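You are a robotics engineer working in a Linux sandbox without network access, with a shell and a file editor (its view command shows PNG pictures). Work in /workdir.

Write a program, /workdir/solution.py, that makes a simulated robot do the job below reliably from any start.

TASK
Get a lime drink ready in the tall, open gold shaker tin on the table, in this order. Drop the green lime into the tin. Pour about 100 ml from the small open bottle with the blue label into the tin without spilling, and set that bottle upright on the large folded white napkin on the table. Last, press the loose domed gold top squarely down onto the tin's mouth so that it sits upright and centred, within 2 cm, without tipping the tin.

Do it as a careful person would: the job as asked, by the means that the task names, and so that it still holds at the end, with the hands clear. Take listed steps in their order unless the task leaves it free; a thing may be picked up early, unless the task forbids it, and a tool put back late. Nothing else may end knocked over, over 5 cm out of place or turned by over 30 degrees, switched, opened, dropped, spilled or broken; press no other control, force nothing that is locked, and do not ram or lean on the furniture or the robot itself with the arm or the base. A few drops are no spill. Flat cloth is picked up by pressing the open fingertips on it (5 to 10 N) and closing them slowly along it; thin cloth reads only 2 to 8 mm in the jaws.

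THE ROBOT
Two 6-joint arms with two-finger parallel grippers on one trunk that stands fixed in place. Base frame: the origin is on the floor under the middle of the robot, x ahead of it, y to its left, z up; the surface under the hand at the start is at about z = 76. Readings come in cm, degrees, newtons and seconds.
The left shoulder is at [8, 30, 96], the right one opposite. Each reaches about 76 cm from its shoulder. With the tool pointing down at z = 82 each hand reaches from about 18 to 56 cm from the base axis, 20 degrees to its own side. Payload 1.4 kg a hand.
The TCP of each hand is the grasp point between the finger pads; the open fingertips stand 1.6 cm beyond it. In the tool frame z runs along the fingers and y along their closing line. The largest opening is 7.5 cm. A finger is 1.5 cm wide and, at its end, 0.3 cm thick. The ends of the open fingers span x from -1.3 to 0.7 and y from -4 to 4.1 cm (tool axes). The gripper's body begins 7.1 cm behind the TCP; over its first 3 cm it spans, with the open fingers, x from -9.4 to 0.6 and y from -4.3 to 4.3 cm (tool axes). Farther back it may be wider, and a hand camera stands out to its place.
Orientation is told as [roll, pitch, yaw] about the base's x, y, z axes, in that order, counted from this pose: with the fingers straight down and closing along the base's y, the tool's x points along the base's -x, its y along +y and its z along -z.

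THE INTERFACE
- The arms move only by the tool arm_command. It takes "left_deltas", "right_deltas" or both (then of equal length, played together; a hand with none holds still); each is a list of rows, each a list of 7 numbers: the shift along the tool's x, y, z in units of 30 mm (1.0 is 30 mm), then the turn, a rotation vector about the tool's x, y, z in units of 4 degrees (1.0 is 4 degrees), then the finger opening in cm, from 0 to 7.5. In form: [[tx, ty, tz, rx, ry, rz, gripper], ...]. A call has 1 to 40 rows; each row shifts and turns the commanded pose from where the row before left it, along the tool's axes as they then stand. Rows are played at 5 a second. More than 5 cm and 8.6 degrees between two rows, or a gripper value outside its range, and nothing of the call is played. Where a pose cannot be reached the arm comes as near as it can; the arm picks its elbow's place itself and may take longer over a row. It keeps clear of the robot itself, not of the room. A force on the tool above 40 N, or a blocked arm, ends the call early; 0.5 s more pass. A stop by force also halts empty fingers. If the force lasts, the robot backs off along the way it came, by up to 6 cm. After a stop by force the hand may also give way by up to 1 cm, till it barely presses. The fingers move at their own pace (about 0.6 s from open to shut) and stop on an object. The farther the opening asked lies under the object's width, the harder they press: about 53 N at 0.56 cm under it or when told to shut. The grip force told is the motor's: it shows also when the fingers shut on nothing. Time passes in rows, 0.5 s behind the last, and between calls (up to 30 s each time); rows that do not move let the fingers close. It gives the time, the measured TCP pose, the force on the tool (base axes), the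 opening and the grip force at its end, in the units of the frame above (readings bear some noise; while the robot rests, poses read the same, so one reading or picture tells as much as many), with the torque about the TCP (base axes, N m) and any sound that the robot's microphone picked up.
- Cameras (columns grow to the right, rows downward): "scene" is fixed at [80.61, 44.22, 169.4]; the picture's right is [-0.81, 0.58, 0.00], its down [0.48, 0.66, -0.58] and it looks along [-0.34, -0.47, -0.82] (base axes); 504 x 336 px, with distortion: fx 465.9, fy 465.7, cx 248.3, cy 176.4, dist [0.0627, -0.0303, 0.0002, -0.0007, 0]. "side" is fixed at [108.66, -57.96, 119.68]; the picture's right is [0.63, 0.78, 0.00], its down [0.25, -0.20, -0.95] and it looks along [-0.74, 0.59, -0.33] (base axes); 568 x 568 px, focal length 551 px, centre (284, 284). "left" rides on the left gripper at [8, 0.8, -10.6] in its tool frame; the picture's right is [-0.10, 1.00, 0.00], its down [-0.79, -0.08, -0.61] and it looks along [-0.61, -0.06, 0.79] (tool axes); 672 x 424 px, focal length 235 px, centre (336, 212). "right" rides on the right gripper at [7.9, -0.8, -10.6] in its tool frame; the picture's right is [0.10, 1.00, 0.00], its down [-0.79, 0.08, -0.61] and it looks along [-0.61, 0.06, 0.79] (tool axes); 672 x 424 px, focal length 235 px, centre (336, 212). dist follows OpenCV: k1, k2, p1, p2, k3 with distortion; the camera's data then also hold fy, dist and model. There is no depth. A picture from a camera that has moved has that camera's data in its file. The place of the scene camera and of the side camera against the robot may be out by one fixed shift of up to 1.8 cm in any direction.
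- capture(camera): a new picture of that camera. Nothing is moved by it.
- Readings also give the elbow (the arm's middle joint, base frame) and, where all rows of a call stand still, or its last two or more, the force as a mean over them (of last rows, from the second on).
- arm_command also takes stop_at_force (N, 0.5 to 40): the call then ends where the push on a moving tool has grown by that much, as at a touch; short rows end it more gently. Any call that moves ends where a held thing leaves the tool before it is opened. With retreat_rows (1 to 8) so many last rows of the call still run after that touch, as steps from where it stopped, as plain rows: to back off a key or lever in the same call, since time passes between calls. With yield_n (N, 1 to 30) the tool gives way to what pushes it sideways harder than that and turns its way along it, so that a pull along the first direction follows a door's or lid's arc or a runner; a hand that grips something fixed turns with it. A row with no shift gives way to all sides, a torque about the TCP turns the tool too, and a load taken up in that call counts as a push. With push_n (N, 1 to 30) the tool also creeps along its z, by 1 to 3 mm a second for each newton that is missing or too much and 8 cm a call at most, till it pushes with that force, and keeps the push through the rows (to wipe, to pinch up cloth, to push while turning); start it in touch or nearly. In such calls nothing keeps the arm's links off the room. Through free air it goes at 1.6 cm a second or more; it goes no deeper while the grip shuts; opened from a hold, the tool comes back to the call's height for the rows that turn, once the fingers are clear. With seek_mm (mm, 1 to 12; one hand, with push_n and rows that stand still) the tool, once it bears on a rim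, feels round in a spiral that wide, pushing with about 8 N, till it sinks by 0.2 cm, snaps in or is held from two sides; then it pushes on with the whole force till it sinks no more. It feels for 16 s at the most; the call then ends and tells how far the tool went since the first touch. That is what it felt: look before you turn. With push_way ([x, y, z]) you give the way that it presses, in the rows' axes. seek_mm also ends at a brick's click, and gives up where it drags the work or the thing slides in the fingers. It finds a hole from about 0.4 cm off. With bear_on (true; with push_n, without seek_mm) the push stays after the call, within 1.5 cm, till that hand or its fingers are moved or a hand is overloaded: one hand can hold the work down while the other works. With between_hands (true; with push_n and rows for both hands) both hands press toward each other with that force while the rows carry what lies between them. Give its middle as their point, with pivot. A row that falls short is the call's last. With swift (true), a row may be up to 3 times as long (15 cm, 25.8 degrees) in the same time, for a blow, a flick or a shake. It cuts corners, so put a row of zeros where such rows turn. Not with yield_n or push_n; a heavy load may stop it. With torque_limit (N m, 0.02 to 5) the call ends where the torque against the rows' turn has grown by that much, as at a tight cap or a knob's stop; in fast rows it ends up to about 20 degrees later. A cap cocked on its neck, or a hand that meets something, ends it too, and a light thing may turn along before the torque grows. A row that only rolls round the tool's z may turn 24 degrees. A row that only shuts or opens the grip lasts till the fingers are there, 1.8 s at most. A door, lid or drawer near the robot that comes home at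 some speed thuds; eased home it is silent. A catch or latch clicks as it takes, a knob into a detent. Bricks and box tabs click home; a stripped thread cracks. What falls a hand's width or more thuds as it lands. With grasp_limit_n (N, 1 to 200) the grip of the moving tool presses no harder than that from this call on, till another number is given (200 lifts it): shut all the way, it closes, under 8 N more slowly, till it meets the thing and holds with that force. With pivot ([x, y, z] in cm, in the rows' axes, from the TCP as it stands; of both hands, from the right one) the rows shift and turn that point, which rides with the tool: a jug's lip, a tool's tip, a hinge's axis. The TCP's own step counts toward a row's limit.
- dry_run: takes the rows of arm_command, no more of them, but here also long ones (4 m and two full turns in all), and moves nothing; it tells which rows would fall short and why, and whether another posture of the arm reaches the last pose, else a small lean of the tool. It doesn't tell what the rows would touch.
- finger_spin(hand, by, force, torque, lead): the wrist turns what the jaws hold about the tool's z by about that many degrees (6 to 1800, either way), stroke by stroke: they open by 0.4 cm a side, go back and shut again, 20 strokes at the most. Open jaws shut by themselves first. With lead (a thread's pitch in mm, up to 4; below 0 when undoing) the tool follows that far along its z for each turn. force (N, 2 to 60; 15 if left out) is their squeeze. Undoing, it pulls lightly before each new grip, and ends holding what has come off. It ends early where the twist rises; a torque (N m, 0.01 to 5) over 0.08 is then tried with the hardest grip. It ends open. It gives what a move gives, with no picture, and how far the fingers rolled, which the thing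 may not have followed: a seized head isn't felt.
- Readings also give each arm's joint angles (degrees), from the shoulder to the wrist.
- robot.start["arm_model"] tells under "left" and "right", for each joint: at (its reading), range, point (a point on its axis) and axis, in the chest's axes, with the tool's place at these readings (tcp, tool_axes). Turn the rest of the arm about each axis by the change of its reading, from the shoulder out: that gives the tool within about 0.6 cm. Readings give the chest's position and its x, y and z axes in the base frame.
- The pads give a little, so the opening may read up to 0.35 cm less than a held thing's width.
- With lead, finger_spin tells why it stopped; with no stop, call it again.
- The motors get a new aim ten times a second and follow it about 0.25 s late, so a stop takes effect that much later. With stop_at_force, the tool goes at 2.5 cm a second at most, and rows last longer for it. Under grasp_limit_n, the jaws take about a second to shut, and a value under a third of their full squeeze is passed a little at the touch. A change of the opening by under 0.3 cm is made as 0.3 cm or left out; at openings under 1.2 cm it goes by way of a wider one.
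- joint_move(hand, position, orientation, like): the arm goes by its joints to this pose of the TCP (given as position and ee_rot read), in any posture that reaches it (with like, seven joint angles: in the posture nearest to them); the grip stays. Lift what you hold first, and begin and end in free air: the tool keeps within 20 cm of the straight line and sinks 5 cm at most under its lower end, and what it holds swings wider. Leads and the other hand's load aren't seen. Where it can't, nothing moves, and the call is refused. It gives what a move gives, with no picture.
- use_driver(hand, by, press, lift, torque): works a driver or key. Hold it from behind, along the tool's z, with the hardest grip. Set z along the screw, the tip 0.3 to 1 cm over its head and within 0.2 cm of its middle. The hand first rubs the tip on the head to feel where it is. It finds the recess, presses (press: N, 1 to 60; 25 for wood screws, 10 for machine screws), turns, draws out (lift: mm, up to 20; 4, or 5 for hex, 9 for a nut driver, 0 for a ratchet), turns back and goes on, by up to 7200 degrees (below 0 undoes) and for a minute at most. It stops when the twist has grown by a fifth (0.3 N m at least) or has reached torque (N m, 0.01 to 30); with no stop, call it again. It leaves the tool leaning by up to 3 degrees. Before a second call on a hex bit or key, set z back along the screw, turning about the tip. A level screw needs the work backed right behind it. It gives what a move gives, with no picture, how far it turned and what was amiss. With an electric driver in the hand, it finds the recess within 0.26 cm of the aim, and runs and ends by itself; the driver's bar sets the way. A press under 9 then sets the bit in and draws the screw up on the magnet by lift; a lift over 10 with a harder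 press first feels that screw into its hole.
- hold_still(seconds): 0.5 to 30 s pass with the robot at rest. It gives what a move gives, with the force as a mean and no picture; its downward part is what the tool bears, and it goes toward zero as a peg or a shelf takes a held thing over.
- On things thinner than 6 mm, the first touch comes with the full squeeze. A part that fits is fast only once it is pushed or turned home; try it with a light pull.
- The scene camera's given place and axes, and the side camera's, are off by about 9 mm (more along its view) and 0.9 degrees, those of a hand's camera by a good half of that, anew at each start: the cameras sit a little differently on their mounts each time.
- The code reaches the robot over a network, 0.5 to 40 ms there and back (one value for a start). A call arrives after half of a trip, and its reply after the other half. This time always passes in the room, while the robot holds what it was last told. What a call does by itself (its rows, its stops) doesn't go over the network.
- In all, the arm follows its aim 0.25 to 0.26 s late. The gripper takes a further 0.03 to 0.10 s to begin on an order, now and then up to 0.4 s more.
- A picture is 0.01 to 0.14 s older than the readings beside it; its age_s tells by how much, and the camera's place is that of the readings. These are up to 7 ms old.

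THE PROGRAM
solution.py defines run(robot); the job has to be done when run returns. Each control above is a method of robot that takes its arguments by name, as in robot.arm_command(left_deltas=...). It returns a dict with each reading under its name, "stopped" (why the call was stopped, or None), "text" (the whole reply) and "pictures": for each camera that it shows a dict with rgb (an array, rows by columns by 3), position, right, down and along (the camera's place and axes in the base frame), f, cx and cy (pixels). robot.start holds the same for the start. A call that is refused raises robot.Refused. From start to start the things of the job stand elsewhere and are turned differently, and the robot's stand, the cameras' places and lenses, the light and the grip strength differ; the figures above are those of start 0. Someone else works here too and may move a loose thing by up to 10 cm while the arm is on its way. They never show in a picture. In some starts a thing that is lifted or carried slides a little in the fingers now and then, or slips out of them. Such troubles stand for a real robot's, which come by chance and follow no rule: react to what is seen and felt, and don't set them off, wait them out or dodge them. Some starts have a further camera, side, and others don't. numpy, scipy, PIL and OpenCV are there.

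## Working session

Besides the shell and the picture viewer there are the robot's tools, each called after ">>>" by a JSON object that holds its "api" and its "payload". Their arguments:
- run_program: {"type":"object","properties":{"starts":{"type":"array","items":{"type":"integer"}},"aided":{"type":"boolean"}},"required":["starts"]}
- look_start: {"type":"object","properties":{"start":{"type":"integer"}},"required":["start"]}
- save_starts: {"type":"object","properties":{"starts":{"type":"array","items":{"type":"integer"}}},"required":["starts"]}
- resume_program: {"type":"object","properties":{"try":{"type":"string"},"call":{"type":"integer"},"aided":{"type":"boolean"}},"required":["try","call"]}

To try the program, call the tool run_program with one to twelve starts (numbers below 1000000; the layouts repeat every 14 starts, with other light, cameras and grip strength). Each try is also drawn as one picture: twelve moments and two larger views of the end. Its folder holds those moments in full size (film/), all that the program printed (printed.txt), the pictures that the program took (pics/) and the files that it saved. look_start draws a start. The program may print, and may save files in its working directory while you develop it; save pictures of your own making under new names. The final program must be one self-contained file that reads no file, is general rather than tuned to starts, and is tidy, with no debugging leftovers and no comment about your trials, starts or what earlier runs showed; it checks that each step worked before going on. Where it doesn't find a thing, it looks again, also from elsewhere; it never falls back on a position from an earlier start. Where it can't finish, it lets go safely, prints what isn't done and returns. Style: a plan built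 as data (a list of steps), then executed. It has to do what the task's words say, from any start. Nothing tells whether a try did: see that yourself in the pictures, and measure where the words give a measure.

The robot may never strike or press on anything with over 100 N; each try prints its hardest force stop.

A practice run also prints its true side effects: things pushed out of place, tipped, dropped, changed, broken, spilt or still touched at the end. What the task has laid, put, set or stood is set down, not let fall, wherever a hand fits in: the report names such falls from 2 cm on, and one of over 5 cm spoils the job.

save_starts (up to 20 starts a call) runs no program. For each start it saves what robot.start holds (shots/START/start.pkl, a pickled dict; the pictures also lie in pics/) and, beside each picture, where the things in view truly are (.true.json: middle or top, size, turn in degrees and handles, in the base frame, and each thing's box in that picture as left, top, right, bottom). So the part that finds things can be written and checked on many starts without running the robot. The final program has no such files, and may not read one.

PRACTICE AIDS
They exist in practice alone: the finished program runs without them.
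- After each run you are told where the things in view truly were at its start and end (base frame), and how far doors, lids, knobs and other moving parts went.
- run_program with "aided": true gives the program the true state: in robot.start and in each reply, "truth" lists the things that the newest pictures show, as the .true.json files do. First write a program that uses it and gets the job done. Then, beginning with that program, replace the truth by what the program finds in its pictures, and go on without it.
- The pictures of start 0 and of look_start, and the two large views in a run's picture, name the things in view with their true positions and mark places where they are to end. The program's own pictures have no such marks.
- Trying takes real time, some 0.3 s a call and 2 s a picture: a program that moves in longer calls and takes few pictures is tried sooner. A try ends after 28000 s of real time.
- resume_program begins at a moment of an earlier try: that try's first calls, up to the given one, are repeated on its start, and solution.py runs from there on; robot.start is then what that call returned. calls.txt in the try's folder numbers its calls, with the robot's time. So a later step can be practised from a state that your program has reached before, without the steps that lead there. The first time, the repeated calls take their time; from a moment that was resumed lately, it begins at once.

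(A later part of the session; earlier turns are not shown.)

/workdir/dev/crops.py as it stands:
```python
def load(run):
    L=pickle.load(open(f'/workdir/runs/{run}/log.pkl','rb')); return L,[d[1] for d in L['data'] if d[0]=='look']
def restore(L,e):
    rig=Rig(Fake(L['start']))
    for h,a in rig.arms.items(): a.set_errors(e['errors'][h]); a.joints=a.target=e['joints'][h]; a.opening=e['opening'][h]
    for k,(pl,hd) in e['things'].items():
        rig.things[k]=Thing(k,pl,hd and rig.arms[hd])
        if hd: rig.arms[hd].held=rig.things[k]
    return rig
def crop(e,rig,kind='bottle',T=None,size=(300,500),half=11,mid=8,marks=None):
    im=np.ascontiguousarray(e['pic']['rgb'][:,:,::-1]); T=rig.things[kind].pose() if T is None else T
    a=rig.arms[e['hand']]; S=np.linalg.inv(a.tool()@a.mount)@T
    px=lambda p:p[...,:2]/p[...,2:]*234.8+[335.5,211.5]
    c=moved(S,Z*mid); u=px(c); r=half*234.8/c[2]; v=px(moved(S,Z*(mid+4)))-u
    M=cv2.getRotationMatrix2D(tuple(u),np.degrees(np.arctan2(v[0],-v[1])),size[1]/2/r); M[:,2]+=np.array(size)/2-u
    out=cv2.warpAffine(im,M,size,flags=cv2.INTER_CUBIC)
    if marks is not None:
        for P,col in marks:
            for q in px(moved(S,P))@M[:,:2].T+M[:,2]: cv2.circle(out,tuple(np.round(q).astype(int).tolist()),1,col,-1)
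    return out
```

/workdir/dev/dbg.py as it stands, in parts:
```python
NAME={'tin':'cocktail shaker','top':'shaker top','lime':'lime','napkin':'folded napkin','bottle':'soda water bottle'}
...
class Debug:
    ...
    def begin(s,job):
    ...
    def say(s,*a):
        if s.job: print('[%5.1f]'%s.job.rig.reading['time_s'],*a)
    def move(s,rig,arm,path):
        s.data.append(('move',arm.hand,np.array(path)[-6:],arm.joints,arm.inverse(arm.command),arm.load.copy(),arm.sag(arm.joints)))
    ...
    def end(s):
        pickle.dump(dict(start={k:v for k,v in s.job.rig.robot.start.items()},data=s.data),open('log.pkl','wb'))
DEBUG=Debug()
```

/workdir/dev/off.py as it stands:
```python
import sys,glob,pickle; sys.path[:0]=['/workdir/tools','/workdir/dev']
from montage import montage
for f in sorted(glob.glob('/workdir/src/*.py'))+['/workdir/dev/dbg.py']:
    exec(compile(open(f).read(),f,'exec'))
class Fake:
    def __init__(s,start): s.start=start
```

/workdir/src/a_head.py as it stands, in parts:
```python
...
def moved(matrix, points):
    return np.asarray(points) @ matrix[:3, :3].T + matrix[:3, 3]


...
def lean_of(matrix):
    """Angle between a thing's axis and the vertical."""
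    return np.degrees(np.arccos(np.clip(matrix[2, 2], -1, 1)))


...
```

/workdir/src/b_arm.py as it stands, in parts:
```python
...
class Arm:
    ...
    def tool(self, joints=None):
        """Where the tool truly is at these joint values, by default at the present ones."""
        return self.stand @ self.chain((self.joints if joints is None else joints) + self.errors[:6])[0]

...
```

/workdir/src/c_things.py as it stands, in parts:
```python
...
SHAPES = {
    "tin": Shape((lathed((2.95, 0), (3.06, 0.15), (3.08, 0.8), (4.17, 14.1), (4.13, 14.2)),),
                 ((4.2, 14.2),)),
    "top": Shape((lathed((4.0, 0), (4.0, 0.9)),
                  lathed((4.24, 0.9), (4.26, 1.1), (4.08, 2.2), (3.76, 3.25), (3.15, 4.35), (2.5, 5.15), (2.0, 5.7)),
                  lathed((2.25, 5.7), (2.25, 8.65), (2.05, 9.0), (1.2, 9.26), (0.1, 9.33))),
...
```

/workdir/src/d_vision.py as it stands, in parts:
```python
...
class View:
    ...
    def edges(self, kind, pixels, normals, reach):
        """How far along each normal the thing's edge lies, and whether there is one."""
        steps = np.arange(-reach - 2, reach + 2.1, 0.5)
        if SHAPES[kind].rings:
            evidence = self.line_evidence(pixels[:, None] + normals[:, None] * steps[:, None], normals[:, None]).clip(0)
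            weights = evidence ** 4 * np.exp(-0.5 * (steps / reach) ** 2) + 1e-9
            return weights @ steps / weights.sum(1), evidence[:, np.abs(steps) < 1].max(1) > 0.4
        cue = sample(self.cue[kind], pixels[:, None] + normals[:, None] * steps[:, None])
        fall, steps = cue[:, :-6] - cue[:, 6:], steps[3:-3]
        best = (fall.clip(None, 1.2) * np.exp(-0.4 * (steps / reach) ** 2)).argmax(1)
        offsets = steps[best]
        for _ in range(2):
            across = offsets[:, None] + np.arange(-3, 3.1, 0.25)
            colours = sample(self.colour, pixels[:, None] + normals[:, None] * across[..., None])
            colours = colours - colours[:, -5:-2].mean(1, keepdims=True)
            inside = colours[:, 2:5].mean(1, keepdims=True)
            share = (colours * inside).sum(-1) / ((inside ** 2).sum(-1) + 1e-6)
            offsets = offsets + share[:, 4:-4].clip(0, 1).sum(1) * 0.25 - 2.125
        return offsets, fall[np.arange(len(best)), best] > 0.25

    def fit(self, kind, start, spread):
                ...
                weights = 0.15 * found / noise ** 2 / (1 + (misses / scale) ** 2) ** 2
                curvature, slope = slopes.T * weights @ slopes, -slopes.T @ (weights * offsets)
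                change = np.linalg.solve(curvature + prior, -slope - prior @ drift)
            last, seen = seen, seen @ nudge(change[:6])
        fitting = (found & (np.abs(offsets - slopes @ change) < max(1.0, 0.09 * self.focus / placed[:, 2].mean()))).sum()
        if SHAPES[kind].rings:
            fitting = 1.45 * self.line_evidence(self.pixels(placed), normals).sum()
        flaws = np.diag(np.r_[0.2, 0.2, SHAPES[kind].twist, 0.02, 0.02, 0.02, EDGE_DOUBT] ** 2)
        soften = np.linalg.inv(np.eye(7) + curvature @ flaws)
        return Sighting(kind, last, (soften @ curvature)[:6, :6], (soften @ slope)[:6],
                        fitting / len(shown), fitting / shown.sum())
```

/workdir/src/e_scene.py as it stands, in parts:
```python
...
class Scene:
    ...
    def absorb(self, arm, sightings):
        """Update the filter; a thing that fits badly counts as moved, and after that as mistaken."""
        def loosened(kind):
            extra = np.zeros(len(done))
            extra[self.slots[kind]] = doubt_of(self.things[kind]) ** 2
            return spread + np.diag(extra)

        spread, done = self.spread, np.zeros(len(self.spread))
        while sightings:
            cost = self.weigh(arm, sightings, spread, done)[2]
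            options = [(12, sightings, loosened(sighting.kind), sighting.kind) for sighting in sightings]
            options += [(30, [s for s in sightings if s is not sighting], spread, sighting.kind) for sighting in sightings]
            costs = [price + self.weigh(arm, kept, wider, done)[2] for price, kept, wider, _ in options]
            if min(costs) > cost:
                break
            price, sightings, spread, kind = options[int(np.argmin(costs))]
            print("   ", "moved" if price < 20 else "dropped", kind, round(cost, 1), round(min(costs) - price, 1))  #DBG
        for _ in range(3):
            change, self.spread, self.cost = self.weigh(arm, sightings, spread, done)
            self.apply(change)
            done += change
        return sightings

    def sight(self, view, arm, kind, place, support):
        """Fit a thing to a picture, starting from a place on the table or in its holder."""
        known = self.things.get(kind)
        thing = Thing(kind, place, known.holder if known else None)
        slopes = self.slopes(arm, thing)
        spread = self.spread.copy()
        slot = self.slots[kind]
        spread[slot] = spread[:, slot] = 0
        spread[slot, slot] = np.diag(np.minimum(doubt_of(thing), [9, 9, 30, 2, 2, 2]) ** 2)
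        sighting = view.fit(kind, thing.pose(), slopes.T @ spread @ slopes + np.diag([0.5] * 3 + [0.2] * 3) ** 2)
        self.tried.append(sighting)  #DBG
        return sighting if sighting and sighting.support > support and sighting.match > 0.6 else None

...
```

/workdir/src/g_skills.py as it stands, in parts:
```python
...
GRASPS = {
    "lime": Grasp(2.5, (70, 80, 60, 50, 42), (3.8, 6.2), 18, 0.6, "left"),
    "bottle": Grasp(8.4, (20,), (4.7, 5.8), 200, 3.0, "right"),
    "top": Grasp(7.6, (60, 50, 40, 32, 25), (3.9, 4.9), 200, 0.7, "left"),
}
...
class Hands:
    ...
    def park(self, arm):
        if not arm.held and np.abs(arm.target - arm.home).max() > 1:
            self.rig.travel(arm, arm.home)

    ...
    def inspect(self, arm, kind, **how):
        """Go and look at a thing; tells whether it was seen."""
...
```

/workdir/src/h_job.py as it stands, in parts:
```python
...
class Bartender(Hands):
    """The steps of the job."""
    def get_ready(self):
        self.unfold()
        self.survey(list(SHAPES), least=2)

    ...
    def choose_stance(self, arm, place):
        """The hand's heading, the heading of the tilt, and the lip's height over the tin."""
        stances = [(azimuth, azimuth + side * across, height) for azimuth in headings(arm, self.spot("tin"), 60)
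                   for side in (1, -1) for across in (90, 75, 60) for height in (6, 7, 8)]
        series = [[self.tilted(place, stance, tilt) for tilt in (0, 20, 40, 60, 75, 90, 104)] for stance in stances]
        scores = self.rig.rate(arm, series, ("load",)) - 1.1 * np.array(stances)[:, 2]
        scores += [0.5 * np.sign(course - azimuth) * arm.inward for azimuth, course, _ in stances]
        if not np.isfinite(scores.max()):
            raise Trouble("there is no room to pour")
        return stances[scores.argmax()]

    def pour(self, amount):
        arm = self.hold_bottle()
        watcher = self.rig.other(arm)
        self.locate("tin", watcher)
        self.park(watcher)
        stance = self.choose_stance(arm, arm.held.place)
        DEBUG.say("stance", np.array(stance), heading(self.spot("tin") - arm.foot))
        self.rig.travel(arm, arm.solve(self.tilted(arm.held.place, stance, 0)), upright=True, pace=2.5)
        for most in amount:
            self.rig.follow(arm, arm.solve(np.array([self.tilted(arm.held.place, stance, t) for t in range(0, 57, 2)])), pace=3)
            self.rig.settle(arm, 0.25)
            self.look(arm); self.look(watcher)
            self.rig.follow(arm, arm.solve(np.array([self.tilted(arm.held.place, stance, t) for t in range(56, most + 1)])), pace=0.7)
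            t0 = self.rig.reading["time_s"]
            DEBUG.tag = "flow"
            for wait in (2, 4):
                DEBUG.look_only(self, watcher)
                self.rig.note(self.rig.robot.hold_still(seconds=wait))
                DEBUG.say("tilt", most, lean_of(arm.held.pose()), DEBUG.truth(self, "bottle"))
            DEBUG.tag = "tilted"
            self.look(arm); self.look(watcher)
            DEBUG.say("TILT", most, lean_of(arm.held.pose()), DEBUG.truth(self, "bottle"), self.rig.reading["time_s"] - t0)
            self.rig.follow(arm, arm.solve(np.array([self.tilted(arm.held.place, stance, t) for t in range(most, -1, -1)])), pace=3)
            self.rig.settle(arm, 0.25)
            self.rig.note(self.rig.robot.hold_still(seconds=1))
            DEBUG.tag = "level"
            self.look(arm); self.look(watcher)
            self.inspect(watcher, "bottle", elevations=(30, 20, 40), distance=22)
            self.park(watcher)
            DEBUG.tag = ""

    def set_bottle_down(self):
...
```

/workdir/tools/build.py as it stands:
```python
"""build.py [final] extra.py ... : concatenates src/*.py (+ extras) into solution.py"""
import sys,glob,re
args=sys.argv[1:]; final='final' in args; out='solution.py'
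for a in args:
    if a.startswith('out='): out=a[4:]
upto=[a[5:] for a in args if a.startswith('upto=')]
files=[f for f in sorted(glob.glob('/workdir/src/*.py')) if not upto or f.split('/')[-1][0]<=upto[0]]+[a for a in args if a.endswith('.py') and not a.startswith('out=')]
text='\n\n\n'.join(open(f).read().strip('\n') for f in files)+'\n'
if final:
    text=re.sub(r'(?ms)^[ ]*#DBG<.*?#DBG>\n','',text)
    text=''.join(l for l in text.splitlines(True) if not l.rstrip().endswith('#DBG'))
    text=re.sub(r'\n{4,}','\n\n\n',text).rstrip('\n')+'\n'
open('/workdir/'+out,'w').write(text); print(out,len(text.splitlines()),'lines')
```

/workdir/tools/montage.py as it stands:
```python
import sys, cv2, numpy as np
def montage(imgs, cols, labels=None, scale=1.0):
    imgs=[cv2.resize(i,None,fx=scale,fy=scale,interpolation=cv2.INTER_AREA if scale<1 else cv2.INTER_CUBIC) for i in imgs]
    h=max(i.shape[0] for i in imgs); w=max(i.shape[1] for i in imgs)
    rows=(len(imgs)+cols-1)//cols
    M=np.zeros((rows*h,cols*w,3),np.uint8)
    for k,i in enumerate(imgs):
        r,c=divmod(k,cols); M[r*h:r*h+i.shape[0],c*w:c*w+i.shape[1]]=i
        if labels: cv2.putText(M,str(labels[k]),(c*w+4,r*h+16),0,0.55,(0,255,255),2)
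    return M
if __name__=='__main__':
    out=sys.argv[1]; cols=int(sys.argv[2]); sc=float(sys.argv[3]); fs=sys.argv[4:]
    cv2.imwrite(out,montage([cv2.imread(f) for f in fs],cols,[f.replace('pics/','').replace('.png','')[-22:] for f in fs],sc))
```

```bash
cd /workdir && for s in 27 29; do echo == $s; grep -A40 'grasp bottle' runs/014_start$s/printed.txt | grep -v '^ *$' | sed -E 's/(tin|top|nap|lim)\[[^]]*\] ?//g; s/(tin|top|nap|lim) [0-9.\/]+ ?//g' | cut -c1-150 | head -24; done; grep -E 'TILT|stance|!!|LAG|gripped|let go' runs/014_start2*/printed.txt | cut -c11-170
```

```text
== 27
[ 80.8] grasp bottle right -4 20
[ 87.0] look 18 r bot[-0.1 -0.3  0. ] | 
[ 90.9] look 19 r bot[-0.1 -0.3  0. ] | 
[ 95.4] look 20 r | bot 0.53/0.53 bot 0.26/0.26 bot 0.54/0.54
[100.7] look 21 r bot[-0.2 -0.1  0. ] | bot 0.68/0.68 bot 0.68/0.68 bot 0.68/0.68
[100.7] grasp bottle right -4 20
[103.9] look 22 r bot[-0.1 -0.1  0. ] | 
[107.9] look 23 r bot[-0.1 -0.2  0. ] | 
[112.3] look 24 r | bot 0.57/0.57 bot 0.22/0.22 bot 0.54/0.54 bot 0.16/0.27
[117.8] look 25 r bot[-0.1 -0.1  0. ] | bot 0.72/0.72
[117.8] grasp bottle right -4 20
[120.6] look 26 r bot[-0.1 -0.1  0. ] | 
[124.6] look 27 r bot[-0.  -0.1  0. ] | 
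[129.1] look 28 r | bot 0.59/0.59 bot 0.22/0.22 bot 0.59/0.59
[134.6] look 29 r bot[-0.  -0.1  0. ] | bot 0.70/0.70 bot 0.71/0.71 bot 0.69/0.69
[134.6] grasp bottle right -4 20
[137.8] look 30 r bot[-0.  -0.1  0. ] | bot 0.73/0.73
[141.8] look 31 r bot[-0.  -0.2  0. ] | 
[146.3] look 32 r | bot 0.57/0.57 bot 0.29/0.29 bot 0.57/0.57
[151.8] look 33 r bot[ 0.  -0.1  0. ] | bot 0.74/0.74
== 29
[ 79.2] grasp bottle left -64 20
[ 86.2] look 18 l  | bot 0.51/0.51 bot 0.49/0.49 bot 0.50/0.50 bot 0.49/0.49
[ 94.0] look 19 l | bot 0.39/0.39 bot 0.31/0.31 bot 0.43/0.43 bot 0.39/0.39
[ 96.6] look 20 l | bot 0.46/0.46 bot 0.45/0.45 bot 0.38/0.38 bot 0.33/0.33
[104.2] look 21 l  | bot 0.45/0.45 bot 0.45/0.45 bot 0.42/0.42
[108.9] look 22 l | bot 0.42/0.42 bot 0.48/0.48 bot 0.50/0.50
[110.7] look 23 r bot[ 0.1 -0.2 -0. ] | bot 0.37/0.37 bot 0.27/0.27
[110.7] grasp bottle left -64 20
[116.1] look 24 l  | bot 0.53/0.53 bot 0.49/0.49 bot 0.53/0.53 bot 0.49/0.49
[124.1] look 25 l | bot 0.44/0.44 bot 0.32/0.32 bot 0.47/0.47 bot 0.43/0.43
[126.8] look 26 l | bot 0.43/0.43 bot 0.43/0.43 bot 0.36/0.36 bot 0.35/0.35
[134.6] look 27 l  | bot 0.51/0.51 bot 0.51/0.51 bot 0.46/0.46
[139.3] look 28 l | bot 0.45/0.45 bot 0.49/0.49 bot 0.45/0.45
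[141.2] look 29 r bot[ 0.1 -0.2  0. ] | bot 0.32/0.32 bot 0.30/0.30
[141.2] grasp bottle left -64 20
[146.6] look 30 l  | bot 0.54/0.54 bot 0.50/0.50 bot 0.54/0.54 bot 0.53/0.53
[154.8] look 31 l | bot 0.46/0.46 bot 0.46/0.46 bot 0.42/0.42 bot 0.43/0.43
[157.2] look 32 l | bot 0.48/0.48 bot 0.49/0.49 bot 0.46/0.46 bot 0.34/0.34
[164.7] look 33 l  | bot 0.51/0.51 bot 0.35/0.35 bot 0.46/0.46 bot 0.51/0.51
[169.7] look 34 l | bot 0.38/0.38 bot 0.47/0.47 bot 0.46/0.46
[171.8] look 35 r bot[ 0.1 -0.1 -0. ] | bot 0.39/0.39 bot 0.29/0.29
[171.8] grasp bottle left -64 20
[177.3] look 36 l  | bot 0.52/0.52 bot 0.42/0.42 bot 0.52/0.52 bot 0.51/0.51
[185.6] look 37 l | bot 0.40/0.40 bot 0.41/0.41 bot 0.40/0.40 bot 0.40/0.40
tart24/printed.txt:[ 50.3] gripped lime 4.44 off centre [-0.15  0.04 -0.13]
tart24/printed.txt:[ 71.7] !! ['heard: thud']
tart24/printed.txt:[105.2] gripped bottle 5.34 off centre [ 0.14 -0.06 -0.12]
tart24/printed.txt:[116.9] stance [ 57.58 117.58   6.  ] 27.57646818047903
tart24/printed.txt:[145.2] TILT 84 83.89564443421446 ([49.8, -16.4, 96.3], 83, [91.6, 101.0]) 7.299999999999983
tart24/printed.txt:[185.3] TILT 89 88.83542998710311 ([50.5, -17.0, 97.0], 89, [93.1, 100.9]) 7.200000000000017
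tart24/printed.txt:[227.9] TILT 94 94.05094790609198 ([50.5, -17.0, 98.0], 94, [93.8, 102.2]) 7.300000000000011
tart24/printed.txt:[271.1] let go bottle [ 67.64 -16.7   76.92] 0.2
tart24/printed.txt:[319.8] gripped top 4.53 off centre [ 0.22  0.   -0.03]
tart24/printed.txt:[366.1] let go top [46.22 -8.83 89.21] 0.4
tart25/printed.txt:[ 49.8] gripped lime 4.44 off centre [ 0.06 -0.1  -0.06]
tart25/printed.txt:[ 68.3] !! ['heard: thud']
tart25/printed.txt:[ 98.8] gripped bottle 5.18 off centre [-0.12  0.01 -0.01]
tart25/printed.txt:[110.0] stance [ 67.7 127.7   6. ] 37.702223083964306
tart25/printed.txt:[138.1] TILT 87 90.3118335656133 ([51.3, -6.1, 97.3], 86, [93.0, 101.6]) 7.299999999999983
tart25/printed.txt:[181.7] TILT 92 92.63253894305105 ([50.7, -6.5, 97.8], 90, [94.0, 101.7]) 7.199999999999989
tart25/printed.txt:[225.7] TILT 97 98.77674925093645 ([50.9, -6.1, 98.8], 97, [94.1, 103.5]) 7.299999999999983
tart25/printed.txt:[266.4] let go bottle [62.53 -8.53 76.8 ] 0.3
tart25/printed.txt:[310.2] gripped top 4.51 off centre [ 0.03 -0.11  0.02]
tart25/printed.txt:[351.7] let go top [45.57  0.95 89.13] 0.5
tart26/printed.txt:[ 50.3] gripped lime 4.45 off centre [ 0.03  0.06 -0.11]
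tart26/printed.txt:[ 71.3] !! ['heard: thud']
tart26/printed.txt:[105.7] gripped bottle 5.2 off centre [-0.13 -0.01  0.  ]
tart26/printed.txt:[118.0] stance [ 47.11 107.11   6.  ] 27.114566536690663
tart26/printed.txt:[145.8] TILT 85 84.16730803261254 ([66.6, -9.0, 96.6], 85, [92.5, 100.6]) 7.300000000000011
tart26/printed.txt:[189.4] TILT 90 88.3428291762744 ([66.6, -9.1, 97.2], 89, [93.7, 100.6]) 7.200000000000017
tart26/printed.txt:[237.0] TILT 95 94.7833693697711 ([66.5, -8.6, 97.8], 95, [93.7, 101.8]) 7.199999999999989
tart26/printed.txt:[310.8] let go bottle [ 67.66 -19.98  76.65] 0.2
tart26/printed.txt:[343.6] gripped top 4.5 off centre [0.08 0.02 0.05]
tart26/printed.txt:[345.1] !! ['stopped in row 7 (left hand): the held thing left the tool; the commanded pose is now the measured one']
tart27/printed.txt:[ 51.2] gripped lime 4.48 off centre [ 0.35 -0.1   0.03]
tart27/printed.txt:[ 70.2] !! ['heard: thud']
tart28/printed.txt:[ 51.1] gripped lime 5.44 off centre [ 0.08  0.01 -0.15]
tart28/printed.txt:[ 69.4] !! ['heard: thud']
tart28/printed.txt:[ 99.7] gripped bottle 5.33 off centre [-0.09 -0.01 -0.01]
tart28/printed.txt:[111.4] stance [ 51.59 111.59   6.  ] 31.594488298313326
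tart28/printed.txt:[137.1] TILT 83 82.86711840353053 ([66.2, -3.7, 96.2], 83, [92.5, 99.9]) 7.299999999999983
tart28/printed.txt:[181.0] TILT 88 87.55523324581239 ([66.3, -3.2, 96.4], 90, [93.7, 99.2]) 7.199999999999989
tart28/printed.txt:[226.7] TILT 93 93.08556173515083 ([65.9, -4.0, 97.3], 93, [94.1, 100.5]) 7.199999999999989
tart28/printed.txt:[267.0] let go bottle [ 62.88 -15.43  76.65] 0.1
tart29/printed.txt:[ 50.7] gripped lime 4.43 off centre [-0.12  0.12 -0.07]
tart29/printed.txt:[ 69.7] !! ['heard: thud']
```

```bash
cd /workdir && grep -B7 -A1 'TILT' runs/014_start25/printed.txt runs/014_start28/printed.txt | grep -v ' tilt ' | sed -E 's/(tin|top|nap|lim)\[[^]]*\] ?//g; s/(tin|top|nap|lim) [0-9.\/]+ ?//g' | cut -c14-17,29-150 | head -60; python3 - <<'E'
import cv2,sys
sys.path.insert(0,'tools')
from montage import montage
fs=[('27',20),('29',18),('29',19),('29',21),('25',23),('28',23)]
cv2.imwrite('out/m1.png',montage([cv2.imread(f'runs/014_start{s}/v{n:03d}.jpg') for s,n in fs],3,[s+'/'+str(n) for s,n in fs],0.9))
E
```

```text
t25/-[120.3] look 25 r bot[ 0.1 -0.2  0.4]/57:56 | bot 0.65/0.68
t25/-[120.3] look 26 l | 
t25/-    moved bottle 137.3 2.8
t25/-[138.1] look 29 r bot[ 0.3 -0.1  0.1]/90:86 | bot 0.64/0.68
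t25/-[138.1] look 30 l | 
t25/:[138.1] TILT 87 90.3118335656133 ([51.3, -6.1, 97.3], 86, [93.0, 101.6]) 7.299999999999983
t25/-    moved bottle 60.6 1.1

t25/-[162.1] look 34 r bot[ 0.4  0.3 -0.1]/58:56 | bot 0.65/0.69
t25/-[162.1] look 35 l | 
t25/-    moved bottle 14.5 0.0
t25/-[181.7] look 38 r bot[0.4 0.1 0.1]/93:90 | bot 0.60/0.64
t25/-[181.7] look 39 l | 
t25/:[181.7] TILT 92 92.63253894305105 ([50.7, -6.5, 97.8], 90, [94.0, 101.7]) 7.199999999999989
t25/-    moved bottle 39.1 0.5

t25/-[205.8] look 43 r bot[-0.   0.1  0.2]/57:56 | bot 0.62/0.66
t25/-[205.8] look 44 l | 
t25/-    moved bottle 85.1 1.9
t25/-[225.7] look 47 r bot[ 0.3 -0.   0. ]/99:97 | bot 0.65/0.69
t25/-[225.7] look 48 l | 
t25/:[225.7] TILT 97 98.77674925093645 ([50.9, -6.1, 98.8], 97, [94.1, 103.5]) 7.299999999999983
t25/-    moved bottle 64.4 -0.0

t28/-[111.4] stance [ 51.59 111.59   6.  ] 31.594488298313326
t28/-[121.5] look 25 r | bot 0.52/0.57
t28/-[121.5] look 26 l | bot 0.23/0.66
t28/-[137.1] look 29 r  | bot 0.51/0.57
t28/-[137.1] look 30 l | 
t28/:[137.1] TILT 83 82.86711840353053 ([66.2, -3.7, 96.2], 83, [92.5, 99.9]) 7.299999999999983
t28/-[148.9] look 31 r bot[-0.1 -0.2  0.1]/0:1 | bot 0.57/0.63

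t28/-[163.2] look 34 r bot[-0.2 -0.7  0.1]/55:57 | bot 0.57/0.63
t28/-[163.2] look 35 l | 
t28/-    moved bottle 330.8 0.6
t28/-[181.0] look 38 r bot[-0.2 -0.1  0.4]/88:90 | bot 0.56/0.62
t28/-[181.0] look 39 l | 
t28/:[181.0] TILT 88 87.55523324581239 ([66.3, -3.2, 96.4], 90, [93.7, 99.2]) 7.199999999999989
t28/-    moved bottle 13.5 0.6

t28/-[197.9] look 42 l bot[0.1 0.  0.2]/4:4 | 
t28/-[208.2] look 43 r | bot 0.56/0.59
t28/-[208.2] look 44 l | bot 0.21/0.61
t28/-[226.7] look 47 r bot[-0.2  0.   0.2]/93:93 | bot 0.58/0.60
t28/-[226.7] look 48 l | 
t28/:[226.7] TILT 93 93.08556173515083 ([65.9, -4.0, 97.3], 93, [94.1, 100.5]) 7.199999999999989
t28/-[237.6] look 49 r | bot 0.53/0.57
```

View /workdir/out/m1.png

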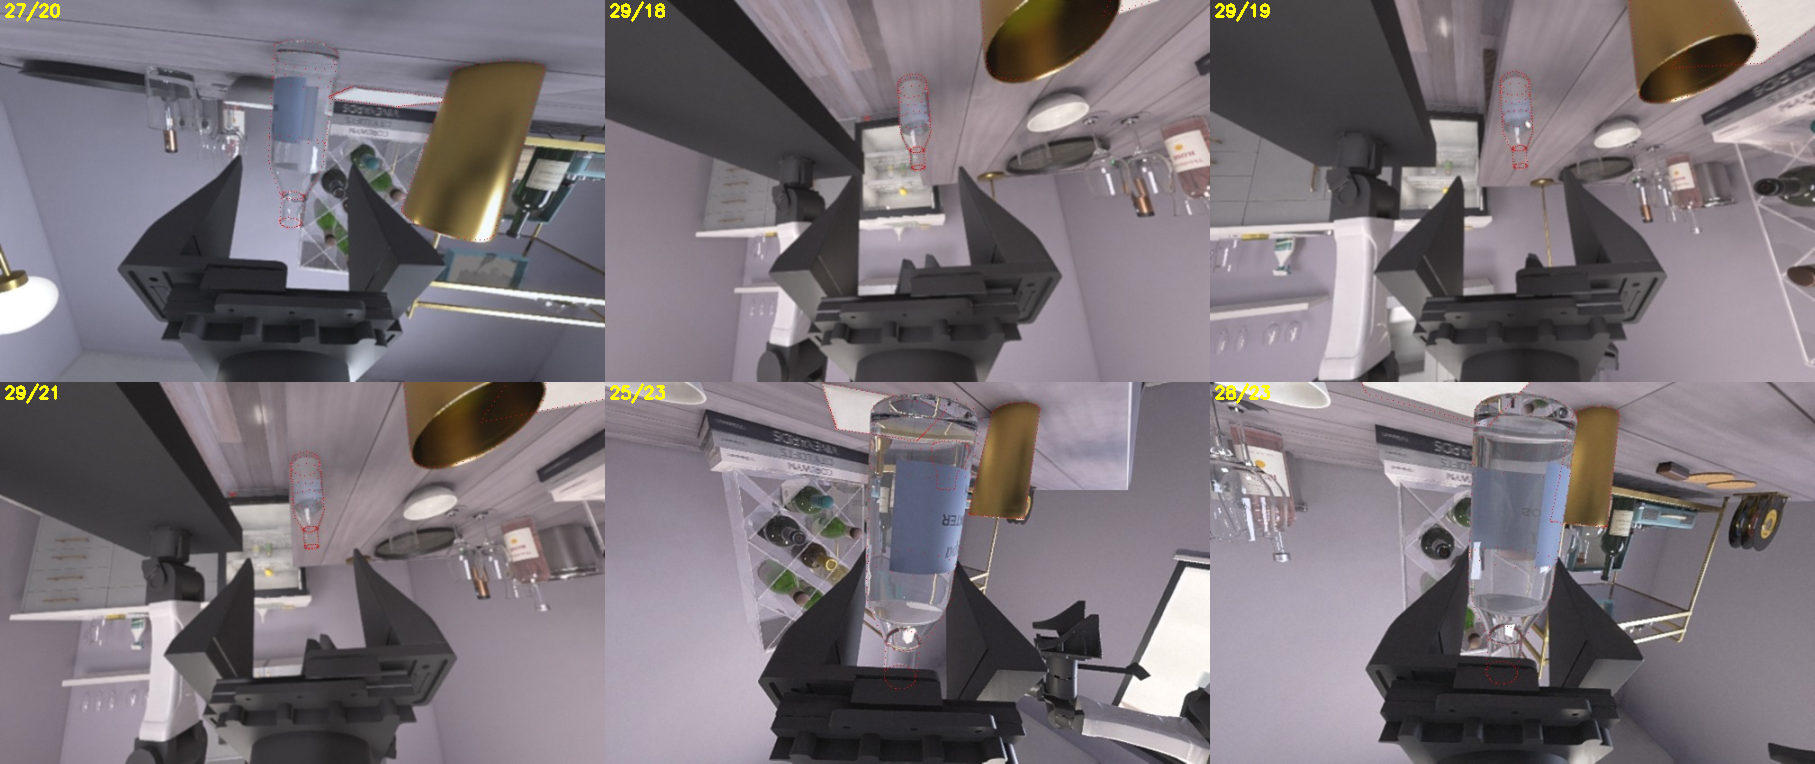

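```bash
cd /workdir && cat > dev/t21.py <<'E'
exec(open('/workdir/dev/off.py').read()); exec(open('/workdir/dev/crops.py').read())
for run in sys.argv[1:]:
    L,E=load(run); print(run); first={}
    for kind in ('lime','bottle','top'):
        txt=[]
        for e in E:
            if kind in e['things'] and e['things'][kind][1]:
                rig=restore(L,e); arm=rig.things[kind].holder
                tr=[t for t in e['truth'] if t['name']==NAME[kind]]
                if not tr or e['hand']!=arm.hand: continue
                c=moved(np.linalg.inv(arm.tool()),tr[0]['centre'])
                g=GRASPS[kind]; P=first.setdefault(kind,rig.things[kind].place)
                txt.append('%d:%s%+.0f'%(e['n'],','.join('%.1f'%v for v in c),tr[0]['tilt']-lean_of(arm.tool()@P)))
        print('  ',kind,' '.join(txt))
E
python3 dev/t21.py 013_start22 013_start23 014_start24 014_start25 014_start26 014_start28
```

```text
013_start22
   lime 
   bottle 10:0.0,-0.0,0.9+1 12:0.2,0.3,1.0+0 14:0.1,0.4,1.0+0 15:0.1,0.4,1.0+0 16:0.1,0.4,1.0+0 17:0.0,0.4,1.1+0 18:0.1,0.4,1.0+0 20:0.2,0.0,0.8-0 23:0.3,0.2,0.9-0 25:0.2,0.3,1.0-0 26:0.2,0.3,1.0-0 27:0.2,0.4,1.0-0 28:0.2,0.4,1.0-0 29:0.1,0.4,0.9-0 31:0.1,-0.0,0.8-0 34:0.3,0.2,0.8-0 36:0.1,0.4,1.0-0 37:0.1,0.4,1.0-0 38:0.2,0.3,0.9-0 39:0.2,0.3,0.9-0 40:0.2,0.2,0.9-0 42:0.1,-0.1,0.7-0 45:0.2,0.1,0.8-0 47:0.2,0.3,1.0-0 48:0.2,0.3,1.0-0 49:0.2,0.2,1.0-0 50:0.1,0.3,0.9-0 51:0.2,0.2,0.9-0 53:0.1,-0.1,0.7+0 56:0.3,0.1,0.9+0 58:0.2,0.2,1.0+0 59:0.2,0.2,1.0+0 60:0.2,0.2,1.0+0 61:0.2,0.2,1.0+0 62:0.2,0.2,1.0+0 64:0.1,-0.2,0.7+1 67:0.1,-0.2,0.7+1 75:0.2,-0.3,0.7+0 76:0.2,-0.2,0.7-0
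   top 84:2.0,-0.2,2.5+1 86:2.1,0.0,2.6+1 88:2.0,0.1,2.6-1 90:2.1,-0.0,2.6-1
013_start23
   lime 
   bottle 10:0.2,0.2,0.4-0 12:0.1,0.4,0.2-1 14:-0.1,0.5,0.3-1 15:-0.1,0.5,0.3-1 16:-0.1,0.5,0.3-1 17:-0.1,0.5,0.3-1 18:-0.2,0.4,0.3-1 20:0.1,0.2,0.3+0 23:0.2,0.4,0.3-1 25:-0.1,0.5,0.2-1 26:-0.0,0.5,0.2-1 27:-0.0,0.5,0.2-1 28:-0.0,0.5,0.2-1 29:-0.0,0.5,0.2-1 31:0.2,0.1,0.2+1 34:0.3,0.3,0.2-0 36:-0.0,0.5,0.3-1 37:-0.0,0.5,0.3-1 38:-0.0,0.5,0.3-1 39:-0.0,0.5,0.3-1 40:0.0,0.5,0.3-1 42:0.2,0.1,0.1+1 45:0.3,0.4,0.3-1 47:-0.1,0.5,0.3-0 48:-0.1,0.5,0.3-0 49:-0.0,0.5,0.3-0 50:-0.0,0.4,0.3-0 51:-0.0,0.4,0.2-0 53:0.1,0.1,0.1+0 56:0.2,0.2,0.3-1 58:0.1,0.4,0.4-3 59:-0.0,0.4,0.4-3 60:-0.0,0.4,0.4-3 61:-0.0,0.4,0.4-3 62:-0.0,0.4,0.3-3 64:0.3,-0.1,0.1+3 67:0.3,-0.1,0.1+3 70:0.1,-0.5,0.2+1 71:-0.0,-0.5,0.3-6
   top 78:1.7,-0.3,2.7-0 80:1.8,-0.2,2.7-0 82:1.8,-0.3,2.7-0 84:1.8,-0.2,2.7-0
014_start24
   lime 11:-0.4,-0.1,0.2-2 13:0.1,-0.1,-0.0-1 15:0.0,-0.1,0.0-1
   bottle 23:0.5,-0.0,0.0+0 25:0.3,0.4,0.2+0 29:0.1,0.4,0.1+1 31:0.3,0.2,0.1+0 34:0.3,0.3,0.1+0 38:0.1,0.4,0.0+1 40:0.4,0.1,0.2-1 44:0.3,0.3,0.1-0 48:0.1,0.3,0.1+1 50:0.2,0.1,0.2-1 54:0.2,0.2,0.2-1 56:0.4,-0.1,-0.0-1 57:0.4,-0.1,0.1+1
   top 67:2.4,-0.4,2.0-1 69:2.5,-0.1,2.1-1 71:2.5,-0.1,2.1-0 73:2.5,-0.2,2.0+1
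014_start25
   lime 11:-0.2,-0.0,0.4-1 13:0.1,0.1,0.2-2 15:-0.1,0.1,0.2-2
   bottle 23:0.2,0.2,0.4-0 25:0.0,0.4,0.5-0 29:-0.2,0.3,0.5-0 31:0.2,0.1,0.5-1 34:0.2,0.2,0.5+1 38:-0.0,0.3,0.5+1 40:0.1,0.0,0.4-0 43:0.2,0.2,0.5-0 47:-0.1,0.3,0.6+1 49:0.2,0.1,0.5-0 52:0.3,0.1,0.4-0 54:0.3,-0.3,0.3-1 55:0.3,-0.2,0.4-1
   top 63:1.8,-0.4,2.5-0 65:1.8,-0.2,2.3-0 67:1.8,-0.2,2.3-0 69:1.8,-0.2,2.3-0
014_start26
   lime 11:0.0,-0.3,0.0-1 13:-0.1,-0.1,0.3-2 15:-0.1,0.0,0.2-2
   bottle 23:0.3,0.1,0.1+0 25:0.8,0.2,0.2-2 29:0.6,0.2,0.1-1 31:0.8,0.2,0.3-2 35:0.9,0.2,0.3-2 39:0.7,0.2,0.3-3 41:0.8,0.2,0.4-5 45:0.9,0.1,0.4-4 49:0.7,0.3,0.4-4 51:0.8,0.1,0.5-3 55:0.8,0.1,0.5-3 62:0.9,0.2,0.4-3 63:0.8,0.2,0.5-7
   top 
014_start28
   lime 11:-0.3,-0.3,0.4-2 13:-0.5,-0.7,0.3-0 15:-0.6,-0.6,0.2-0
   bottle 23:0.1,0.0,0.3+1 25:0.3,0.1,0.4+1 29:0.1,0.2,0.4+0 31:0.3,0.0,0.4+1 34:0.3,0.1,0.4+1 38:0.2,0.2,0.6+0 40:0.3,0.1,0.3+1 43:0.3,0.1,0.5+1 47:0.2,0.2,0.6+0 49:0.4,-0.0,0.3-1 52:0.4,-0.0,0.4-1 54:0.4,-0.2,0.4+1 55:0.3,-0.2,0.5-0
   top 
```

```bash
cd /workdir && python3 - <<'E'
p='src/e_scene.py'; s=open(p).read()
s=s.replace('''sighting.support > support and sighting.match > 0.6 else None''','''sighting.support > support and sighting.match > (0.42 if kind == "bottle" else 0.6) else None''')
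s=s.replace('''        known = self.things.get(kind)
        sighting = known and''','''        known = self.things.get(kind)
        if known and known.holder is arm and SHAPES[kind].rings:
            return None
        sighting = known and''')
open(p,'w').write(s)
p='src/d_vision.py'; s=open(p).read()
s=s.replace('''        soften = np.linalg.inv(np.eye(7) + curvature @ flaws)''','''        if SHAPES[kind].rings:
            away = last[:3, 3] @ last[:3, :3]
            flaws[3:6, 3:6] += np.outer(away, away) * 0.03 ** 2 + np.eye(3) * 0.08 ** 2
        soften = np.linalg.inv(np.eye(7) + curvature @ flaws)''')
open(p,'w').write(s)
p='src/h_job.py'; s=open(p).read()
s=s.replace('''        for most in amount:
''','''        DEBUG.tag = "level"
        self.inspect(watcher, "bottle", elevations=(30, 20, 40), distance=22)
        self.park(watcher)
        DEBUG.tag = ""
        for most in amount:
''').replace("for wait in (2, 4):","for wait in (6,):").replace("for across in (90, 75, 60)","for across in (90, 75)")
open(p,'w').write(s)
E
cat > dev/exp7.py <<'E'
def run(robot):
    job = Bartender(robot); DEBUG.begin(job); rig=job.rig
    try:
        job.get_ready()
        first=85+int(robot.start['pictures']['left']['rgb'].sum())%12
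        job.pour((first,))
        job.set_bottle_down()
        DEBUG.tag='end'
        for arm in job.arms: job.inspect(arm,'bottle'); job.park(arm)
    except Trouble as e: print('TROUBLE',e)
    finally:
        DEBUG.end()
E
python3 - <<'E'
p='/workdir/dev/dbg.py'; s=open(p).read()
s=s.replace("""        if s.job: print('[%5.1f]'%s.job.rig.reading['time_s'],*a)""","""        if s.job:
            with open('say.txt','a') as f: print('[%5.1f]'%s.job.rig.reading['time_s'],*a,file=f)""")
open(p,'w').write(s)
p='/workdir/src/e_scene.py'; s=open(p).read()
s=s.replace('print("   ", "moved"','DEBUG.say("   ", "moved"')
open(p,'w').write(s)
E
python3 tools/build.py dev/dbg.py dev/exp7.py
```

```text
solution.py 1397 lines
```

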